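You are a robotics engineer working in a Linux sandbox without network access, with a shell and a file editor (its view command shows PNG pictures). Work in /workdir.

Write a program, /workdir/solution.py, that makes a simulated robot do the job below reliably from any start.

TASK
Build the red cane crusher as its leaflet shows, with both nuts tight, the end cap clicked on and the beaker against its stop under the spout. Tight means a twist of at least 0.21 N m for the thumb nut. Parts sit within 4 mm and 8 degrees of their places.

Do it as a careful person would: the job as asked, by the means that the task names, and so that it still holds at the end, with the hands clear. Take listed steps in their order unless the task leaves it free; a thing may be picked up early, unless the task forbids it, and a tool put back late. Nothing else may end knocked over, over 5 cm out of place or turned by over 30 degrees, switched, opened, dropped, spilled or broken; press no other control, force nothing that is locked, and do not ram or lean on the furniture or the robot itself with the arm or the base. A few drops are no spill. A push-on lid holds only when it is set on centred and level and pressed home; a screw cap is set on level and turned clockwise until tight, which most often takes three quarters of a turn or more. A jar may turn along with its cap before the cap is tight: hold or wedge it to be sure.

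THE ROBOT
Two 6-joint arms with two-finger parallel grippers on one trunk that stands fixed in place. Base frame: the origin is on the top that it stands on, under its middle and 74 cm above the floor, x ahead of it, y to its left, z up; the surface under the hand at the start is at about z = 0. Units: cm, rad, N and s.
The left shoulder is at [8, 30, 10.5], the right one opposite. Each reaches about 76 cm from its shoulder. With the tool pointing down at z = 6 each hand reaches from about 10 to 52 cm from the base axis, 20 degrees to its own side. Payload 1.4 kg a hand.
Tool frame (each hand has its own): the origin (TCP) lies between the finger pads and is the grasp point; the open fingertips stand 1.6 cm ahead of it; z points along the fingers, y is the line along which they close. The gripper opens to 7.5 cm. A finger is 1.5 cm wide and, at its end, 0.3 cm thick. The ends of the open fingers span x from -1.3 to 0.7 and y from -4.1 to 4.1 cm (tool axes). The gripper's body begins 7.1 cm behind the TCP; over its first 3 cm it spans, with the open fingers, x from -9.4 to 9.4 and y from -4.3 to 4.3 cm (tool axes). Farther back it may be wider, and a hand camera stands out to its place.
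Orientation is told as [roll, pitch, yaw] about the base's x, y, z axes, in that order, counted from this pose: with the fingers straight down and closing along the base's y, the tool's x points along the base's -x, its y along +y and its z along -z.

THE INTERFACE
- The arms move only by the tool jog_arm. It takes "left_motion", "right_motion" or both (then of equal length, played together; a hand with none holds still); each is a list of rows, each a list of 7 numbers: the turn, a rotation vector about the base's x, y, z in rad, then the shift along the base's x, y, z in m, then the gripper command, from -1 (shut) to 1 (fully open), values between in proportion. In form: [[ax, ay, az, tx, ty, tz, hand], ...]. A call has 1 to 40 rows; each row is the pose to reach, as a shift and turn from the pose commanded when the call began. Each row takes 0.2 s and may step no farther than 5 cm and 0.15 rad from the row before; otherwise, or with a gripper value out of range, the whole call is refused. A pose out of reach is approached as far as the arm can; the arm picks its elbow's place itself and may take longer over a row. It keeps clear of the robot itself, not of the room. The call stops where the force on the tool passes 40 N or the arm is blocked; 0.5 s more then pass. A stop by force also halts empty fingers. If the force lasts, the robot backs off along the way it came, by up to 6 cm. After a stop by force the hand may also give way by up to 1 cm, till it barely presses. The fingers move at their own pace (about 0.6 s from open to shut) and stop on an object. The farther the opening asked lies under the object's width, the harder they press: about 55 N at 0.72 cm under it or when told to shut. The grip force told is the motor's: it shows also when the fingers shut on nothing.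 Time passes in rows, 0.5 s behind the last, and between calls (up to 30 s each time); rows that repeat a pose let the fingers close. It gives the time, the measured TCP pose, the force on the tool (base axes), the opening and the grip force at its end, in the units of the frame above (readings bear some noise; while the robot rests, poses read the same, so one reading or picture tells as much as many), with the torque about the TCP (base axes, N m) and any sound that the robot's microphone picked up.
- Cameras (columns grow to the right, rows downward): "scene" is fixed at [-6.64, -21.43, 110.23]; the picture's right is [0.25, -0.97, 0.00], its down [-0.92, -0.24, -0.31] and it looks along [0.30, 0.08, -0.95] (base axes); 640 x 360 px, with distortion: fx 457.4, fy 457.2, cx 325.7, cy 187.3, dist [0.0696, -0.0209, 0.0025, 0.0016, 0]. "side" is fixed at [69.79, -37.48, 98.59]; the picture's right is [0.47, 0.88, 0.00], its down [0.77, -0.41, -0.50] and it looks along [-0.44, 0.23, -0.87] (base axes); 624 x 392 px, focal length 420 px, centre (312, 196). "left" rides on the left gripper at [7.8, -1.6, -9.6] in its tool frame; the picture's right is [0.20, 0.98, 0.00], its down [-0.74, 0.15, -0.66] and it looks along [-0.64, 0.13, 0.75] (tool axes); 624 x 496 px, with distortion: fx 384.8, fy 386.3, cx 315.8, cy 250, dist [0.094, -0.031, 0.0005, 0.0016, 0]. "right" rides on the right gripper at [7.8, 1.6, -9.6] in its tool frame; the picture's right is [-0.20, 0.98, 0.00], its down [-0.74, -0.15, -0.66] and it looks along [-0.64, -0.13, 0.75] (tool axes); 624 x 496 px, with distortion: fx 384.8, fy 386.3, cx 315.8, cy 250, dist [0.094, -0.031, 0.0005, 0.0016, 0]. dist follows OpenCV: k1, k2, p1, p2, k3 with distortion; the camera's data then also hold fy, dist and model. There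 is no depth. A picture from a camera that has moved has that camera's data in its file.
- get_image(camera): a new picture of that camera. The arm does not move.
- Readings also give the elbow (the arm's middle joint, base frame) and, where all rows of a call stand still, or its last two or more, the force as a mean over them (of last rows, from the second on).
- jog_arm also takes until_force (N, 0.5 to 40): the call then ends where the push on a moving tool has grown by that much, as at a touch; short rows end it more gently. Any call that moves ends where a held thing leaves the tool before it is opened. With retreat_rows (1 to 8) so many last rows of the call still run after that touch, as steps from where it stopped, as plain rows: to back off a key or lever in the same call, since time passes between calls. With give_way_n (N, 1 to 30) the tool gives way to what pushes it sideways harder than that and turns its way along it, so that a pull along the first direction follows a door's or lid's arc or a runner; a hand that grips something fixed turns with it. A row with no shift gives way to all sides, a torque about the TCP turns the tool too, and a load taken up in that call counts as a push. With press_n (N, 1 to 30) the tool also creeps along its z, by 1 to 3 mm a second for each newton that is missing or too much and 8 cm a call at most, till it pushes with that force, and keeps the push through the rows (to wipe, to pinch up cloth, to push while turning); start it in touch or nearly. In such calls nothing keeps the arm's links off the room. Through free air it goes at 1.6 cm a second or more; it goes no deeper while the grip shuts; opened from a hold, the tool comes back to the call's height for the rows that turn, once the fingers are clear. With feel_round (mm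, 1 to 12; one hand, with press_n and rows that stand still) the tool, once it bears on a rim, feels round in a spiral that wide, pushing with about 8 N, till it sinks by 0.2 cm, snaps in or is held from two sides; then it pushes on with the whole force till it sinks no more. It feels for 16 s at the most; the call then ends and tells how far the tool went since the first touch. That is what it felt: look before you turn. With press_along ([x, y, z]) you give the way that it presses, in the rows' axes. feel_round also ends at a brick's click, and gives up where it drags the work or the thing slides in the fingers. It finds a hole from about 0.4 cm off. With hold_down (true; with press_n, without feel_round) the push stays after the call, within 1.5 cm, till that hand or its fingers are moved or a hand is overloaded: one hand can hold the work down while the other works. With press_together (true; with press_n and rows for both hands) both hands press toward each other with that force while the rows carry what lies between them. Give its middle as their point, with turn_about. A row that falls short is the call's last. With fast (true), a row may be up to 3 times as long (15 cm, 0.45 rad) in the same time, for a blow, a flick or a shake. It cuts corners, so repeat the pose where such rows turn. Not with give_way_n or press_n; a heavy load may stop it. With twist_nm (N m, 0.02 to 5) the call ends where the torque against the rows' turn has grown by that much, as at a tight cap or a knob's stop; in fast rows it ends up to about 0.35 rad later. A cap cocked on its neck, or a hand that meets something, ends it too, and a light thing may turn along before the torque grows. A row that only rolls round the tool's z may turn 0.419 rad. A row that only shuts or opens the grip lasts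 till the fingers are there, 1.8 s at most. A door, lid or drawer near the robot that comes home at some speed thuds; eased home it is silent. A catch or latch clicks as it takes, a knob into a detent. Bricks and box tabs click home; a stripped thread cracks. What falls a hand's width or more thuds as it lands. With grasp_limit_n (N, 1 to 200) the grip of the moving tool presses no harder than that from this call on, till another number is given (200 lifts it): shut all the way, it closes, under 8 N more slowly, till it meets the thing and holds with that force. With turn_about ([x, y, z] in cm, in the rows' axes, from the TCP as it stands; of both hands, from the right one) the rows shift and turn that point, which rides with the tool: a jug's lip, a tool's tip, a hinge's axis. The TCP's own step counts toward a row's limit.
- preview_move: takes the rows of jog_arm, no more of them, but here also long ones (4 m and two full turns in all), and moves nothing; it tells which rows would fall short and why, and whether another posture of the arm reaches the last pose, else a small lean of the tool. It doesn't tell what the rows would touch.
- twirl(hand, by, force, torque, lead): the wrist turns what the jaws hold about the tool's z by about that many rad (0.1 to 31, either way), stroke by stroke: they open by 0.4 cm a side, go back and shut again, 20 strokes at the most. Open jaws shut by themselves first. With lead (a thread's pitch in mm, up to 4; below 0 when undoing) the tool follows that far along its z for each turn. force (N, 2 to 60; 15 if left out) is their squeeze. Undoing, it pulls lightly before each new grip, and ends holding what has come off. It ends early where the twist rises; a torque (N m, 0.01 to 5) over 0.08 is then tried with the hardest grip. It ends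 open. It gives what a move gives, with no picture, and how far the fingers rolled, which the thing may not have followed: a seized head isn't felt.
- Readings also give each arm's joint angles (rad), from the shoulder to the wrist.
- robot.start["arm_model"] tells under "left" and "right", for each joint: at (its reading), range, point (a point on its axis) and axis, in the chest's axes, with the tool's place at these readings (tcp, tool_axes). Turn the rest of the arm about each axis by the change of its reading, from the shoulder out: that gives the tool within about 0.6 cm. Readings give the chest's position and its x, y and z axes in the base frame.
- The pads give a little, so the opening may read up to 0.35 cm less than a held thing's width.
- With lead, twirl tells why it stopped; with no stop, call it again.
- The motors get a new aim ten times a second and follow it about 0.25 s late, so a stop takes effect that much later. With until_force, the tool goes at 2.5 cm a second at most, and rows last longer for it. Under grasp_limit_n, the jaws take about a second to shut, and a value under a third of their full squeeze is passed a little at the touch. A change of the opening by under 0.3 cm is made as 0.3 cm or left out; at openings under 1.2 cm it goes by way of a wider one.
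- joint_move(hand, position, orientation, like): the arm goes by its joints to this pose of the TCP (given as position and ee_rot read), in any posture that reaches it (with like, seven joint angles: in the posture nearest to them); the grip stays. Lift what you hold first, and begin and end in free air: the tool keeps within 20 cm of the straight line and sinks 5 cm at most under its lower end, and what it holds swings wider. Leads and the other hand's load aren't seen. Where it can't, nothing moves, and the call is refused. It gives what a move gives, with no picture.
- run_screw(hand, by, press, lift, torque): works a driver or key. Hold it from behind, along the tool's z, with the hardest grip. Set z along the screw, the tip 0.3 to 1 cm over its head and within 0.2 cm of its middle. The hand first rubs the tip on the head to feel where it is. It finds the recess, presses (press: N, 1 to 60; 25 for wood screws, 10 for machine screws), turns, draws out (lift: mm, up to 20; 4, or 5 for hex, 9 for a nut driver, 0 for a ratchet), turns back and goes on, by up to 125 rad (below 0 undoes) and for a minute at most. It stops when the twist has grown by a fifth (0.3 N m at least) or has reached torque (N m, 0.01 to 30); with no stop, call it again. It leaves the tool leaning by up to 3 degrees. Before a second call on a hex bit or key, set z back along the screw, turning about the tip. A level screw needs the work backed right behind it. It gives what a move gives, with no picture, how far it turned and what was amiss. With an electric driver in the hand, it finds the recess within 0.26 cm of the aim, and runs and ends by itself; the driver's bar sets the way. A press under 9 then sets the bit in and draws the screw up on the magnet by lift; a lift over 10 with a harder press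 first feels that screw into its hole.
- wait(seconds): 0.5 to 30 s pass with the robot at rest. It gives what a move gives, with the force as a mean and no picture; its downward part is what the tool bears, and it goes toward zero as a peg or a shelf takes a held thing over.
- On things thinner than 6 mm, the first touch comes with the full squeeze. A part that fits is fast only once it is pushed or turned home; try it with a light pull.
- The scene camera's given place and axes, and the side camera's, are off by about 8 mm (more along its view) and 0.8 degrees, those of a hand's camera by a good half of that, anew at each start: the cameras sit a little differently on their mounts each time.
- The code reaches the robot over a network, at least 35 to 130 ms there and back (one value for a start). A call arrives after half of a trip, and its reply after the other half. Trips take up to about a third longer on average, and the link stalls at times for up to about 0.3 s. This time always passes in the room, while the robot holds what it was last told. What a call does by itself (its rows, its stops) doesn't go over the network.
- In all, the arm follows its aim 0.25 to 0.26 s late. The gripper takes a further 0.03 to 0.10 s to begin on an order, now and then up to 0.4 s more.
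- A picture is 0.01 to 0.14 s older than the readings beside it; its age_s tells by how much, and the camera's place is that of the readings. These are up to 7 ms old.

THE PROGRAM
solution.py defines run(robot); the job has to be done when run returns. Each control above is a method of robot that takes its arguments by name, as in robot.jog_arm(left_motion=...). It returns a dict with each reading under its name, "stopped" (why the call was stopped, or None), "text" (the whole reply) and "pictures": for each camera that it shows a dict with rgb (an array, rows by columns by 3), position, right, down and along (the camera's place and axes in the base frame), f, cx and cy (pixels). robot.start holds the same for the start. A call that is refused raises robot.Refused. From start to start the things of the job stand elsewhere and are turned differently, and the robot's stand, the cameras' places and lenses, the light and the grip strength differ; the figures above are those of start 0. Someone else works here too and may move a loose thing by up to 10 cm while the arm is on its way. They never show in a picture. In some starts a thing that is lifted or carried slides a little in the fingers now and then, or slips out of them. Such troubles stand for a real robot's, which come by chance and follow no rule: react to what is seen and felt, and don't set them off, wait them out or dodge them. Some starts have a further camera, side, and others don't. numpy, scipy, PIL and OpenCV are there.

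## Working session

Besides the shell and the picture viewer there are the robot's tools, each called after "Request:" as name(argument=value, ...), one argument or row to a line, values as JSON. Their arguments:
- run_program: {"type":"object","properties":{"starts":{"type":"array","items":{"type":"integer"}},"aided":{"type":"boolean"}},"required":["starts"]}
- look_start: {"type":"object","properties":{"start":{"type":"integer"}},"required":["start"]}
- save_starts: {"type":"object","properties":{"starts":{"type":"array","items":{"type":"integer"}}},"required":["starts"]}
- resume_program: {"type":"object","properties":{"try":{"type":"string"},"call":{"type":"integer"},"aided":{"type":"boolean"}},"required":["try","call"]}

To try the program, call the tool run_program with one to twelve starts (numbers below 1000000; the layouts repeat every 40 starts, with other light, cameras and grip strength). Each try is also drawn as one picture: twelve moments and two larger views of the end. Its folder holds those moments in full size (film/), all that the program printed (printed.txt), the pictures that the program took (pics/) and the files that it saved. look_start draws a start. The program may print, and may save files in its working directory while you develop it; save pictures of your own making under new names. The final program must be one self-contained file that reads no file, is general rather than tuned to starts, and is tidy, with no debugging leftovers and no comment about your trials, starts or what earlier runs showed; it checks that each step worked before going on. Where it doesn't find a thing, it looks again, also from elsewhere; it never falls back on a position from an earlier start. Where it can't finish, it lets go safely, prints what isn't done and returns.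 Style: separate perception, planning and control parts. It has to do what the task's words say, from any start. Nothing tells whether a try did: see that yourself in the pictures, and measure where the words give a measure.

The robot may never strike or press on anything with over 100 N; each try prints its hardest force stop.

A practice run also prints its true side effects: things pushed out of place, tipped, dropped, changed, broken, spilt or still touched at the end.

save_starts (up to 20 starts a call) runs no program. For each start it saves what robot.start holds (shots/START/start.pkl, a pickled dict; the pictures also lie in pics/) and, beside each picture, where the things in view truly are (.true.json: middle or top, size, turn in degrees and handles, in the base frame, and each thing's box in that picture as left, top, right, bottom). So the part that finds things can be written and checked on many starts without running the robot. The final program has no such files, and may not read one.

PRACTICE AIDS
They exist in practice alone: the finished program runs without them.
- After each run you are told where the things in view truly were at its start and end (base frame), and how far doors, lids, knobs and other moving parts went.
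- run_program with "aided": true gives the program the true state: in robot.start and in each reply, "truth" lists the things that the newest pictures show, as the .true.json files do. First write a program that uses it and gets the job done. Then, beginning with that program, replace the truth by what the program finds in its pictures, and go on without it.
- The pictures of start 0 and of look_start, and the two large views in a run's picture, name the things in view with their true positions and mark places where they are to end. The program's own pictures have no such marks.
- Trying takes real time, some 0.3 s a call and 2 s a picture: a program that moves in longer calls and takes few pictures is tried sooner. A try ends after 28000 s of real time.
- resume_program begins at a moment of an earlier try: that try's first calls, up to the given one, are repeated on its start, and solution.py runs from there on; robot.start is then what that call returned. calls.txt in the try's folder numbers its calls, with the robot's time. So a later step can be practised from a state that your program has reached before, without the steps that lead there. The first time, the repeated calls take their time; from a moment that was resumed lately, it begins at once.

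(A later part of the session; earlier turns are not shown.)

View /workdir/tmp/m0.png

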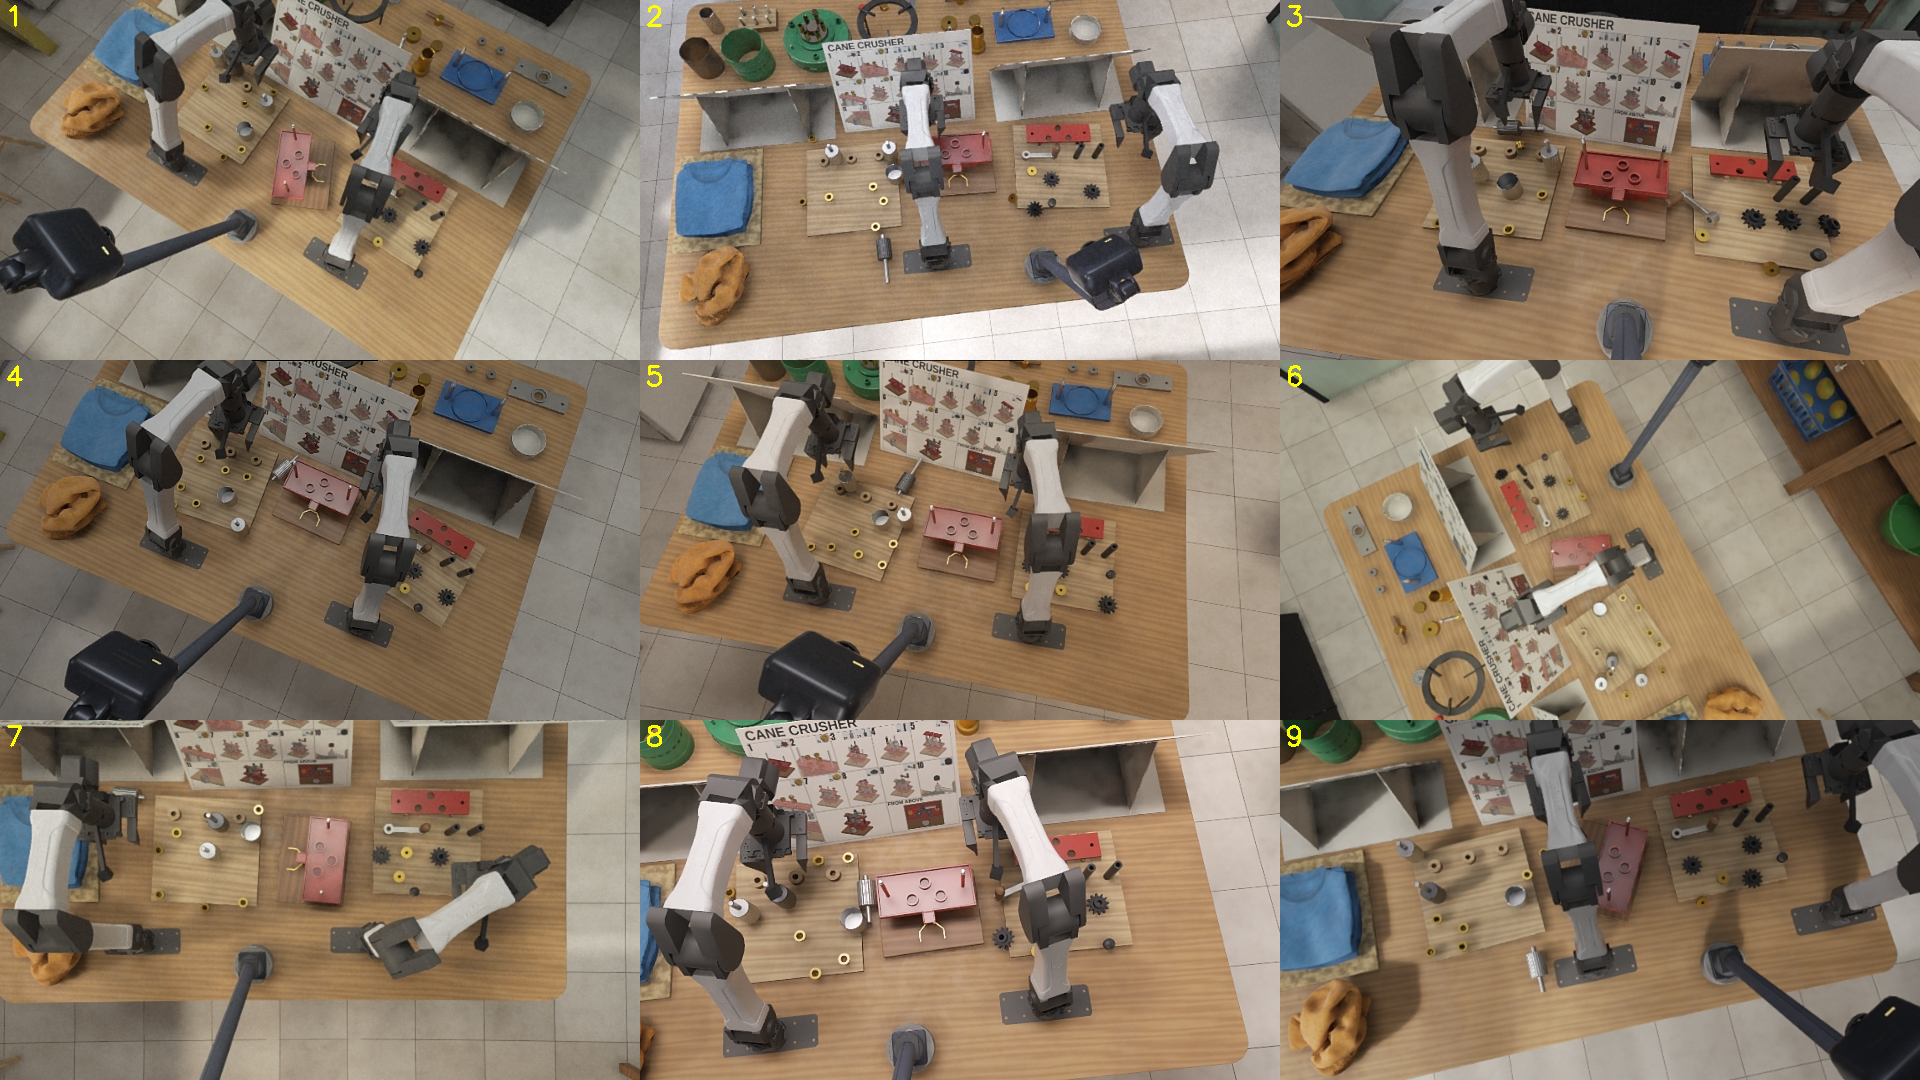

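View /workdir/tmp/m1.png

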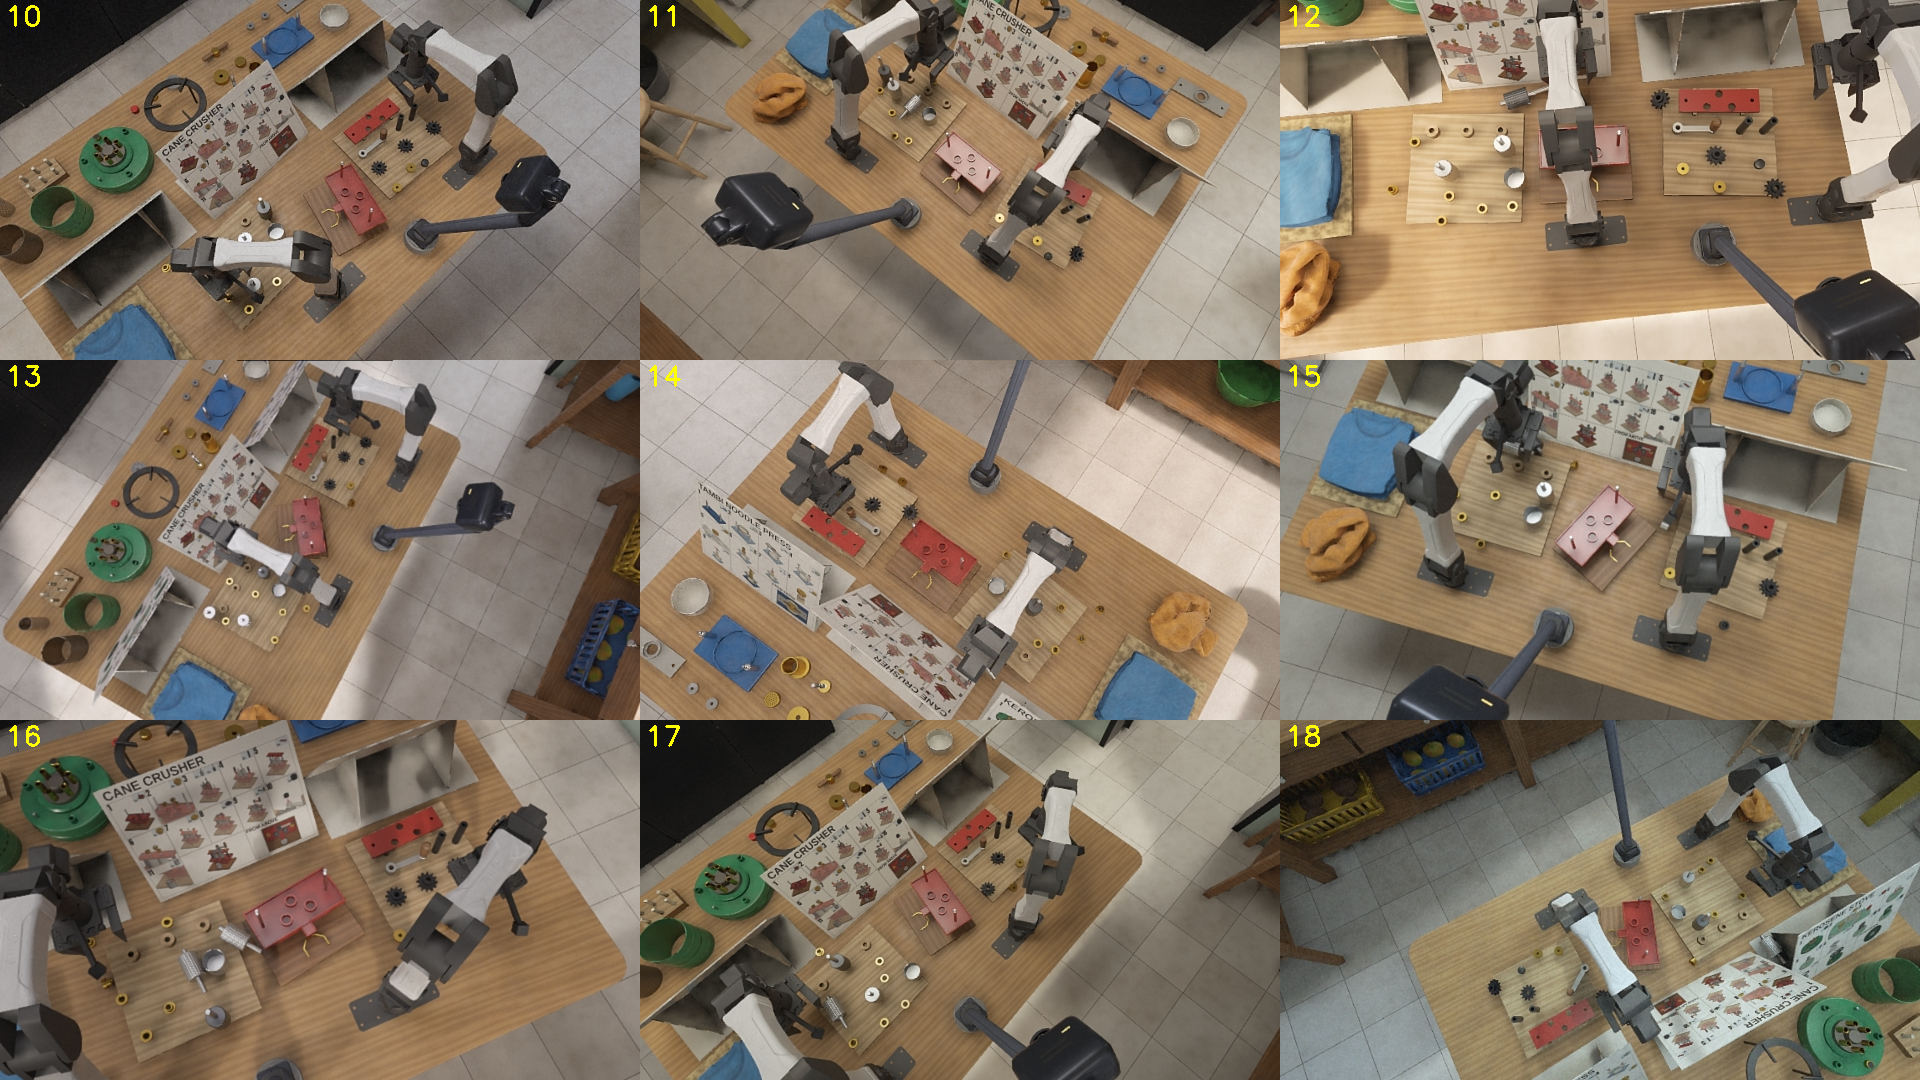

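View /workdir/tmp/m2.png

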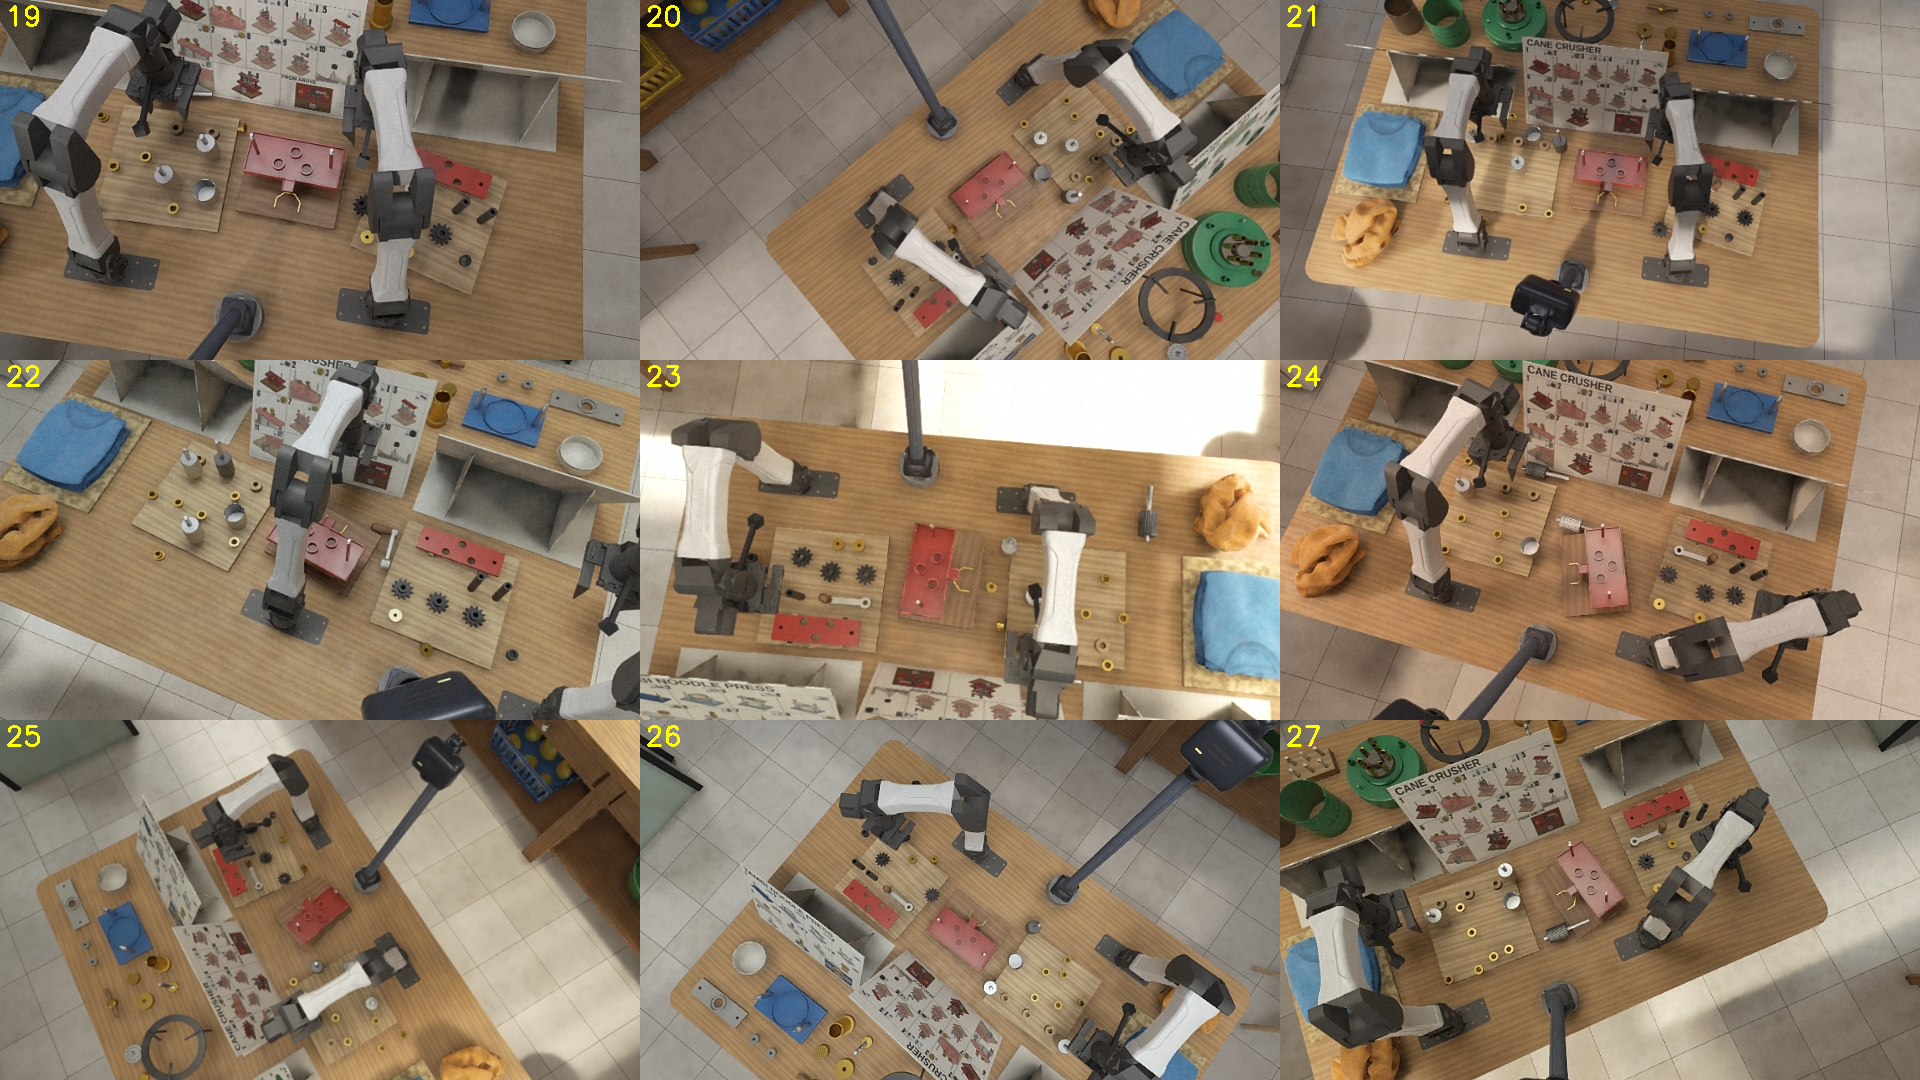

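View /workdir/tmp/m3.png

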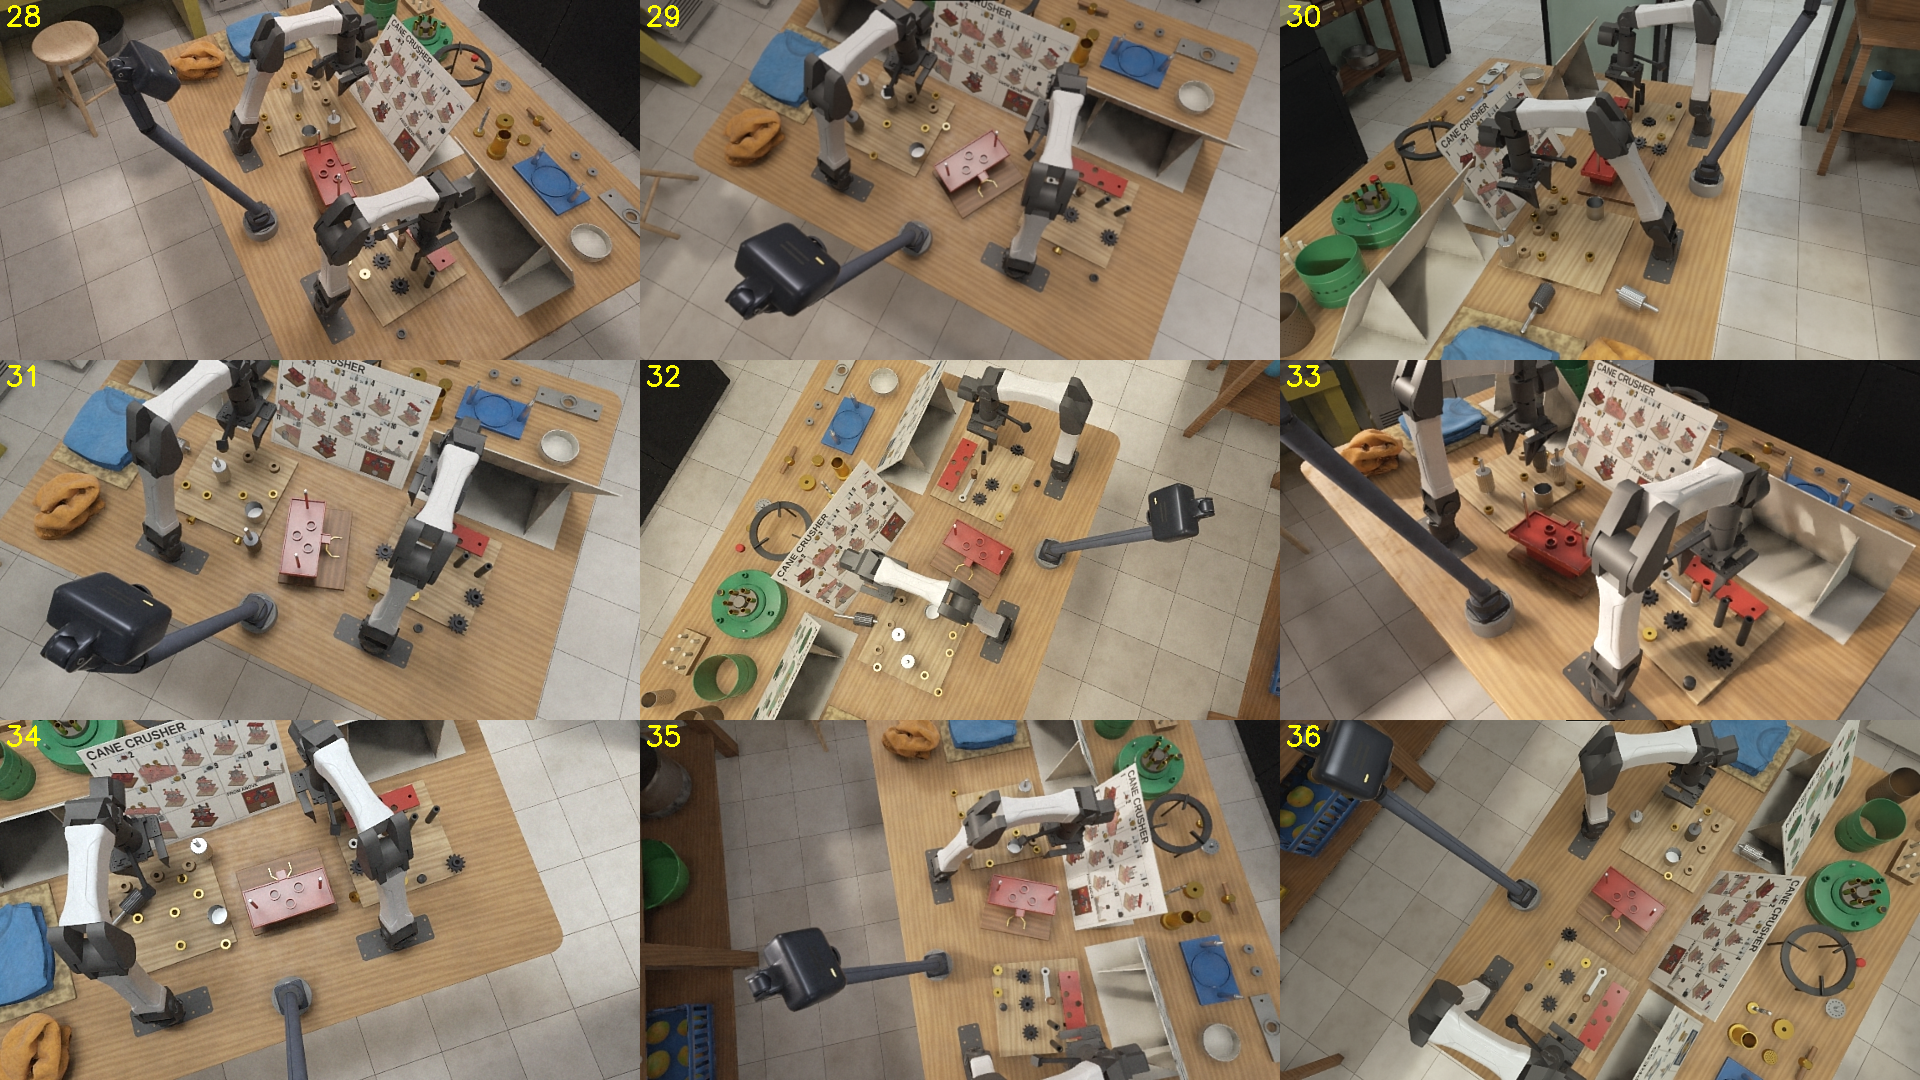

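```bash
cd /workdir; cat > tmp/k0.py <<'E'
import pickle,numpy as np
from scipy.spatial.transform import Rotation as R
np.set_printoptions(precision=3,suppress=True,linewidth=150)
for s in [0,1,2,3,7,20]:
    d=pickle.load(open(f'shots/{s}/start.pkl','rb'))
    print(s,d['chest position'],d['left_position'],d['right_position'],list(d['pictures']))
    for h in ['left','right']:
        m=d['arm_model'][h]
        P=np.array(m['point']);A=np.array(m['axis']);q=np.array(m['at']);tcp=np.array(m['tcp']);T=np.array(m['tool_axes']).T
        # undo to zero config
        for j in range(6,-1,-1):
            if j==2: continue
            r=R.from_rotvec(-q[j]*A[j]/np.linalg.norm(A[j])).as_matrix()
            for k in range(j+1,7):
                P[k]=P[j]+r@(P[k]-P[j]);A[k]=r@A[k]
            tcp=P[j]+r@(tcp-P[j]);T=r@T
        if s<2:
            print(h);print(np.hstack([P,A]));print(tcp);print(T)
    for c,p in d['pictures'].items(): print('  ',c,p['rgb'].shape,p['position'],p['f'],p.get('dist'),p['cx'],p['cy'])
E
python3 tmp/k0.py
```

```text
0 [-0.0, 0.01, 10.5] [39.84, 29.72, 13.73] [38.73, -21.93, 12.98] ['scene', 'right', 'left', 'side']
left
[[ 6.    30.    -4.09   0.     0.    -1.   ]
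 [ 8.    29.999  0.    -0.     1.     0.   ]
 [ 8.    29.999  0.     0.     0.     0.   ]
 [ 7.996 29.999 26.408 -0.     1.     0.   ]
 [ 1.998 29.992 50.91  -0.     1.     0.   ]
 [-1.951 29.999 58.311 -1.    -0.    -0.   ]
 [ 1.999 26.471 58.314 -0.     1.     0.   ]]
[ 6.397 13.373 58.313]
[[ 1. -0.  0.]
 [ 0. -0. -1.]
 [ 0.  1. -0.]]
right
[[  6.    -30.     -4.09    0.      0.      1.   ]
 [  7.995 -30.      0.      0.      1.      0.   ]
 [  7.995 -30.      0.      0.      0.      0.   ]
 [  7.998 -29.994  26.41    0.      1.     -0.   ]
 [  2.    -29.998  50.906   0.      1.      0.   ]
 [ -1.951 -29.997  58.302   1.     -0.     -0.   ]
 [  1.995 -26.463  58.305   0.      1.      0.   ]]
[  6.4   -13.36   58.306]
[[ 1.  0.  0.]
 [-0.  0.  1.]
 [ 0. -1.  0.]]
   scene (360, 640, 3) [ -6.64 -21.43 110.23] 457.4 [ 0.07  -0.021  0.003  0.002  0.   ] 325.7 187.3
   right (496, 624, 3) [ 30.99 -20.33  22.77] 384.8 [ 0.094 -0.031  0.001  0.002  0.   ] 315.8 250.0
   left (496, 624, 3) [32.07 28.11 23.35] 384.8 [ 0.094 -0.031  0.001  0.002  0.   ] 315.8 250.0
   side (392, 624, 3) [ 69.79 -37.48  98.59] 420.4 None 312.0 196.0
1 [0.02, 0.0, 10.52] [38.87, 21.9, 13.25] [38.88, -21.89, 13.12] ['scene', 'right', 'left', 'side']
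left
[[ 6.    30.    -4.09   0.     0.    -1.   ]
 [ 7.995 29.999 -0.     0.     1.     0.   ]
 [ 7.995 29.999 -0.     0.     0.     0.   ]
 [ 7.999 29.996 26.405  0.     1.    -0.   ]
 [ 1.994 29.998 50.901  0.     1.     0.   ]
 [-1.963 29.997 58.299 -1.     0.    -0.   ]
 [ 1.997 26.465 58.303  0.     1.    -0.   ]]
[ 6.394 13.367 58.305]
[[ 1. -0. -0.]
 [-0.  0. -1.]
 [ 0.  1.  0.]]
right
[[  6.    -30.     -4.09    0.      0.      1.   ]
 [  7.995 -30.      0.      0.      1.      0.   ]
 [  7.995 -30.      0.      0.      0.      0.   ]
 [  8.004 -29.995  26.406   0.      1.      0.   ]
 [  2.003 -29.997  50.901   0.      1.     -0.   ]
 [ -1.942 -29.997  58.305   1.     -0.     -0.   ]
 [  2.003 -26.471  58.308   0.      1.      0.   ]]
[  6.403 -13.37   58.305]
[[ 1.  0.  0.]
 [-0.  0.  1.]
 [-0. -1.  0.]]
   scene (360, 640, 3) [  0.78 -27.52 110.42] 351.4 [ 0.07  -0.021  0.003  0.002  0.   ] 325.7 187.3
   right (496, 624, 3) [ 30.96 -20.38  22.81] 384.8 [ 0.094 -0.031  0.001  0.002  0.   ] 315.8 250.0
   left (496, 624, 3) [30.96 20.45 22.82] 384.8 [ 0.094 -0.031  0.001  0.002  0.   ] 315.8 250.0
   side (392, 624, 3) [ 29.6   86.27 109.73] 482.6 None 312.0 196.0
2 [0.01, -0.01, 10.49] [39.8, 29.71, 13.15] [30.78, -29.74, 13.07] ['scene', 'right', 'left', 'side']
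   scene (360, 640, 3) [-24.45  24.55 145.56] 493.4 [ 0.07  -0.021  0.003  0.002  0.   ] 325.7 187.3
   right (496, 624, 3) [ 22.89 -28.21  22.73] 384.8 [ 0.094 -0.031  0.001  0.002  0.   ] 315.8 250.0
   left (496, 624, 3) [31.92 28.12 22.76] 384.8 [ 0.094 -0.031  0.001  0.002  0.   ] 315.8 250.0
   side (392, 624, 3) [87.02 25.2  96.07] 508.4 None 312.0 196.0
3 [0.0, 0.02, 10.5] [39.91, 29.75, 12.49] [30.65, -29.79, 13.07] ['scene', 'right', 'left', 'side']
   scene (360, 640, 3) [-8.45  1.15 62.4 ] 292.9 [ 0.07  -0.021  0.003  0.002  0.   ] 325.7 187.3
   right (496, 624, 3) [ 22.79 -28.12  22.82] 384.8 [ 0.094 -0.031  0.001  0.002  0.   ] 315.8 250.0
   left (496, 624, 3) [32.08 28.2  22.08] 384.8 [ 0.094 -0.031  0.001  0.002  0.   ] 315.8 250.0
   side (392, 624, 3) [-19.64  69.7   65.16] 424.3 None 312.0 196.0
7 [0.0, -0.02, 10.49] [30.75, 29.78, 13.14] [15.86, -53.93, 13.12] ['scene', 'right', 'left', 'side']
   scene (360, 640, 3) [ 15.82 -19.7  120.74] 452.3 [ 0.07  -0.021  0.003  0.002  0.   ] 325.7 187.3
   right (496, 624, 3) [  8.07 -52.25  22.86] 384.8 [ 0.094 -0.031  0.001  0.002  0.   ] 315.8 250.0
   left (496, 624, 3) [22.87 28.11 22.75] 384.8 [ 0.094 -0.031  0.001  0.002  0.   ] 315.8 250.0
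   side (392, 624, 3) [ -40.52 -101.1   159.28] 538.5 None 312.0 196.0
20 [0.01, 0.0, 10.5] [39.92, 29.75, 13.38] [38.86, -21.91, 13.48] ['scene', 'right', 'left', 'side']
   scene (360, 640, 3) [ 28.65 -14.18 113.67] 355.6 [ 0.07  -0.021  0.003  0.002  0.   ] 325.7 187.3
   right (496, 624, 3) [ 31.01 -20.34  23.18] 384.8 [ 0.094 -0.031  0.001  0.002  0.   ] 315.8 250.0
   left (496, 624, 3) [32.11 28.15 22.93] 384.8 [ 0.094 -0.031  0.001  0.002  0.   ] 315.8 250.0
   side (392, 624, 3) [-20.79  42.83  89.97] 538.5 None 312.0 196.0
```

```bash
cd /workdir; mkdir -p dev; cat > dev/kin.py <<'E'
import numpy as np
from scipy.spatial.transform import Rotation as Rot
def rv(v): return Rot.from_rotvec(v).as_matrix()
def logr(R): return Rot.from_matrix(R).as_rotvec()
def unit(v): v=np.asarray(v,float); return v/np.linalg.norm(v)
DOWN=np.diag([-1.,1,-1])
def rpy(r,p,y): return Rot.from_euler('xyz',[r,p,y]).as_matrix()@DOWN
LO=np.array([-2.583,-1.536,0.035,-1.536,0.035,-2.059]);HI=np.array([3.019,2.059,3.054,1.536,3.107,2.059])
def ik(hand,p,R):
    s=1 if hand=='left' else -1
    W=np.asarray(p)-4.4*R[:,0]-16.63*R[:,2]
    az=np.arctan2(W[1]-30*s,W[0]-6)
    u=np.array([np.cos(az),np.sin(az),0]);n=np.array([-u[1],u[0],0]);z=R[:,2]
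    d=z-(z@n)*n; d/=np.linalg.norm(d)
    q5=np.arccos(np.clip(-s*(z@n),-1,1))
    J=W-7.4*d
    r=(J-[6,30*s,0])@u-2;h=J[2]-10.5
    L1=26.41;L2=np.hypot(6,24.5);b=np.arctan2(6,24.5)
    c=(r*r+h*h-L1*L1-L2*L2)/(2*L1*L2)
    if abs(c)>1: return None
    e=np.arccos(c)
    q2=np.arctan2(r,h)-np.arctan2(L2*np.sin(e),L1+L2*np.cos(e))
    q3=e+b
    q4=(np.arctan2(d@u,d[2])-q2-q3+np.pi)%(2*np.pi)-np.pi
    x0=np.cross(n,d)
    q6=np.arctan2(np.cross(x0,R[:,0])@z,x0@R[:,0])*(-s)
    return np.array([-s*az,q2,q3,q4,q5,q6])
if __name__=='__main__':
    import pickle
    for s in [0,1,7]:
        d=pickle.load(open(f'/workdir/shots/{s}/start.pkl','rb'))
        for h in ['left','right']:
            print(ik(h,d[h+'_position'],rpy(*d[h+'_ee_rot'])).round(3),d[h+'_joint angles'])
E
python3 dev/kin.py
cat > dev/ex0.py <<'E'
import pickle,time
class Bot:
    def __init__(s,robot):
        s.r=robot; s.last=robot.start
        s.cmd={h:(np.array(s.last[h+'_position'],float),rpy(*s.last[h+'_ee_rot'])) for h in('left','right')}
        s.g={'left':1,'right':1}; s.n=0
    def go(s,h,p,R=None,g=None,step=4,hold=1,**k):
        p0,R0=s.cmd[h]; R=R0 if R is None else R; p=np.array(p,float)
        if g is not None: s.g[h]=g
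        w=logr(R@R0.T); n=int(max(1,np.ceil(np.linalg.norm(p-p0)/step),np.ceil(np.linalg.norm(w)/0.14)))
        rows=[list(w*min(i,n)/n)+list((p-p0)*min(i,n)/n/100)+[s.g[h]] for i in range(1,n+1+hold)]
        s.last=s.r.jog_arm(**{h+'_motion':rows},**k); s.cmd[h]=(p,R)
        print(h,p,'->',s.last[h+'_position'],np.round(np.degrees(logr(rpy(*s.last[h+'_ee_rot'])@R.T)),2),s.last[h+'_ft_force'],s.last['stopped'],s.last['time_s'],list(s.last.get('pictures',{})),ik(h,p,R))
        return s.last
    def pic(s,c):
        r=s.r.get_image(camera=c); s.n+=1
        pickle.dump(r,open(f'p{s.n:03d}.pkl','wb')); return r
def run(robot):
    np.set_printoptions(precision=3,suppress=True)
    b=Bot(robot)
    r=b.go('right',[35,-22,25]); print(r['text']); print(r.keys())
    b.go('left',[35,30,25]); b.go('left',[20,50,25],rpy(0,0,0.6))
    b.go('right',[38,-10,38],rpy(0,-0.7,0.2)); r=b.pic('right'); print(r['text']); print(r.keys())
    b.go('right',[46,-12,32],rpy(0,-0.8,0.1)); b.pic('right')
    b.go('right',[46,-2,32],rpy(0,-0.8,0.1)); b.pic('right')
    b.go('right',[46,8,32],rpy(0,-0.8,0.1)); b.pic('right')
    b.go('right',[43,8,22],rpy(0,-0.8,0.1)); b.pic('right')
    b.go('right',[43,-2,23],rpy(0,-0.8,0.1)); b.pic('right')
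    b.go('right',[43,-12,23],rpy(0,-0.8,0.1)); b.pic('right')
    b.pic('scene'); b.pic('side')
E
cat dev/kin.py | sed '/^if __name__/,$d' > solution.py; cat dev/ex0.py >> solution.py
```

```text
[0.005 0.437 1.242 1.46  1.566 0.01 ] [0.005, 0.438, 0.0, 1.239, 1.461, 1.566, 0.01]
[0.212 0.434 1.278 1.438 1.565 0.205] [0.213, 0.435, 0.0, 1.276, 1.44, 1.566, 0.206]
[0.212 0.427 1.274 1.435 1.565 0.205] [0.211, 0.428, 0.0, 1.274, 1.436, 1.564, 0.206]
[0.212 0.426 1.281 1.428 1.565 0.207] [0.213, 0.428, 0.0, 1.279, 1.429, 1.566, 0.206]
[0.005 0.07  1.727 1.341 1.567 0.009] [0.005, 0.072, 0.0, 1.726, 1.342, 1.567, 0.009]
[-1.03   0.021  1.781  1.336  1.578 -1.026] [-1.03, 0.021, 0.0, 1.78, 1.337, 1.578, -1.026]
```

Request:
run_program(
  starts=[0],
  aided=true,
)

```text
start 0: the program ran to its end; ended at 15 s after 19 calls; force stops 0; side effects: none; picture: runs/003_start0/film.png
truly, at the start (base frame, cm): crusher base middle [24.2, -6.3, 9.3], turned 106.0 degrees; juice beaker middle [32.4, 13.6, 3.6], turned 36.0 degrees; brass bush middle [18.2, 31.8, 2.1], turned -159.0 degrees; brass bush middle [20.4, 13.2, 2.1], turned 0.0 degrees; brass bush middle [28.6, 20.8, 2.1], turned 161.0 degrees; brass bush middle [43.0, 29.2, 2.1], turned 139.0 degrees; brass bush middle [39.3, 41.9, 0.9], turned -7.0 degrees; brass bush middle [28.2, 29.3, 2.1], turned 69.0 degrees; long roll middle [35.3, 26.4, 8.4], turned 79.0 degrees; short roll middle [17.6, 18.6, 6.9], turned 91.0 degrees; short roll middle [47.6, 8.3, 2.1], turned -5.0 degrees; spacer sleeve middle [32.4, -43.8, 5.4], turned -97.0 degrees; spacer sleeve middle [31.7, -49.5, 5.4], turned -97.0 degrees; top plate middle [40.5, -39.5, 2.6], turned -97.0 degrees; gear middle [27.7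, -28.4, 2.2], turned -97.0 degrees; gear middle [26.7, -36.8, 2.2], turned -97.0 degrees
truly, at the end (base frame, cm): crusher base middle [24.2, -6.3, 9.3], turned 106.0 degrees; juice beaker middle [32.4, 13.6, 3.6], turned 36.0 degrees; brass bush middle [18.2, 31.8, 2.1], turned -159.0 degrees; brass bush middle [20.4, 13.2, 2.1], turned 0.0 degrees; brass bush middle [28.6, 20.8, 2.1], turned 161.0 degrees; brass bush middle [43.0, 29.2, 2.1], turned 139.0 degrees; brass bush middle [39.3, 41.9, 0.9], turned -7.0 degrees; brass bush middle [28.2, 29.3, 2.1], turned 69.0 degrees; long roll middle [35.3, 26.4, 8.4], turned 79.0 degrees; short roll middle [17.6, 18.6, 6.9], turned 91.0 degrees; short roll middle [47.6, 8.3, 2.1], turned -5.0 degrees; spacer sleeve middle [32.4, -43.8, 5.4], turned -97.0 degrees; spacer sleeve middle [31.7, -49.5, 5.4], turned -97.0 degrees; top plate middle [40.5, -39.5, 2.6], turned -97.0 degrees; gear middle [27.7, -28.4, 2.2], turned -97.0 degrees; gear middle [26.7, -36.8, 2.2], turned -97.0 degrees
 0.8
left_position: [39.84, 29.7, 13.73]
left_ee_rot: [-0.005, -0.003, 0.005]
left_ft_force: [0.6, 0.4, -0.4]
left_moment: [-0.03, -0.01, 0.02]
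left_opening: 7.5
left_grip_force: 0.1
left_joint angles: [0.005, 0.438, 0.0, 1.239, 1.461, 1.566, 0.01]
left_elbow: [19.2, 29.91, 34.4]
right_position: [37.8, -22.08, 15.51]
right_ee_rot: [0.004, 0.012, 0.009]
right_ft_force: [-0.1, -0.7, -0.6]
right_moment: [0.0, 0.01, 0.01]
right_opening: 7.5
right_grip_force: 0.2
right_joint angles: [0.213, 0.412, 0.0, 1.21, 1.532, 1.566, 0.206]
right_elbow: [18.28, -27.3, 34.7]
right hand out of reach, approached as far as the arm can: row 1 (row 1: joint 4 at its end (1 is at the shoulder); short by 0.4 cm and 0.0 rad)
right joints allow a turn about the tool's z of: [1.92, -2.269]
chest position: [-0.0, 0.01, 10.5]
chest axes: [[1.0, 0.0, 0.0], [0.0, 1.0, 0.0], [0.0, 0.0, 1.0]]
dict_keys(['stopped', 'text', 'time_s', 'left_position', 'left_ee_rot', 'left_ft_force', 'left_moment', 'left_opening', 'left_grip_force', 'left_joint angles', 'left_elbow', 'right_position', 'right_ee_rot', 'right_ft_force', 'right_moment', 'right_opening', 'right_grip_force', 'right_joint angles', 'right_elbow', 'right hand out of reach, approached as far as the arm can', "right joints allow a turn about the tool's z of", 'chest position', 'chest axes', 'truth', 'pictures'])
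left [35. 30. 25.] -> [39.04, 29.68, 15.67] [-0.06  0.17 -0.  ] [0.9, 0.7, -1.5] None 1.6 [] [-0.003  0.412  0.794  1.933  1.566  0.002]
left [20. 50. 25.] -> [23.97, 49.78, 15.63] [ 0.26 -0.17  0.34] [-0.8, -0.4, 0.3] None 3.8 [] [-0.906  0.178  1.112  1.851  1.571 -0.306]
right [ 38. -10.  38.] -> [40.77, -10.16, 28.78] [-0.19  0.25  0.41] [1.0, 0.5, 1.1] None 5.8 [] None
taken
dict_keys(['stopped', 'text', 'taken', 'truth', 'pictures'])
right [ 46. -12.  32.] -> [49.07, -11.92, 22.8] [ 0.35  0.15 -0.03] [0.6, -0.4, 0.7] None 7.3 [] [0.502 0.388 0.674 1.321 1.855 0.288]
right [46. -2. 32.] -> [48.9, -1.86, 22.71] [ 0.12 -0.04  0.41] [-1.8, -0.5, -0.2] None 8.8 [] None
right [46.  8. 32.] -> [49.1, 2.96, 23.26] [ 0.92 -0.89  0.64] [-1.8, -1.4, 1.9] None 9.9 [] None
right [43.  8. 22.] -> [45.62, 3.05, 12.42] [0.07 0.12 0.48] [-3.7, -3.2, -1.5] None 11.5 [] None
right [43. -2. 23.] -> [45.35, -6.98, 13.33] [-0.17  0.1  -0.51] [-0.4, -0.3, -0.8] None 13.0 [] [0.766 0.329 1.159 0.973 2.03  0.501]
right [ 43. -12.  23.] -> [45.82, -17.24, 13.31] [-0.1   0.22 -0.43] [1.6, 1.0, 0.4] None 14.5 [] [0.546 0.057 1.501 0.834 1.885 0.321]
```

```bash
cd /workdir; ls runs/003_start0 runs/003_start0/pics; cat runs/003_start0/calls.txt | head -30; python3 -c "
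import cv2,glob,numpy as np
fs=sorted(glob.glob('runs/003_start0/pics/*right.png'))
ims=[cv2.imread(f)[::-1,::-1] for f in fs]
print(fs)
cv2.imwrite('tmp/a.png',np.vstack([np.hstack(ims[-7:-4]),np.hstack(ims[-4:-1])]))
"
```

```text
runs/003_start0:
calls.txt
film
film.png
p001.pkl
p002.pkl
p003.pkl
p004.pkl
p005.pkl
p006.pkl
p007.pkl
p008.pkl
p009.pkl
pics
printed.txt
solution.py

runs/003_start0/pics:
000_left.json
000_left.png
000_right.json
000_right.png
000_scene.json
000_scene.png
000_side.json
000_side.png
006_right.json
006_right.png
008_right.json
008_right.png
010_right.json
010_right.png
012_right.json
012_right.png
015_right.json
015_right.png
017_right.json
017_right.png
019_right.json
019_right.png
020_scene.json
020_scene.png
021_side.json
021_side.png
1 0.8 s jog_arm
2 1.6 s jog_arm
3 3.8 s jog_arm
4 5.8 s jog_arm
5 5.9 s get_image
6 7.3 s jog_arm
7 7.4 s get_image
8 8.8 s jog_arm
9 8.9 s get_image
10 9.9 s jog_arm
11 10.0 s get_image
12 11.5 s jog_arm
13 11.6 s get_image
14 13.0 s jog_arm
15 13.1 s get_image
16 14.5 s jog_arm
17 14.6 s get_image
18 14.7 s get_image
19 14.8 s get_image
['runs/003_start0/pics/000_right.png', 'runs/003_start0/pics/006_right.png', 'runs/003_start0/pics/008_right.png', 'runs/003_start0/pics/010_right.png', 'runs/003_start0/pics/012_right.png', 'runs/003_start0/pics/015_right.png', 'runs/003_start0/pics/017_right.png', 'runs/003_start0/pics/019_right.png']
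```

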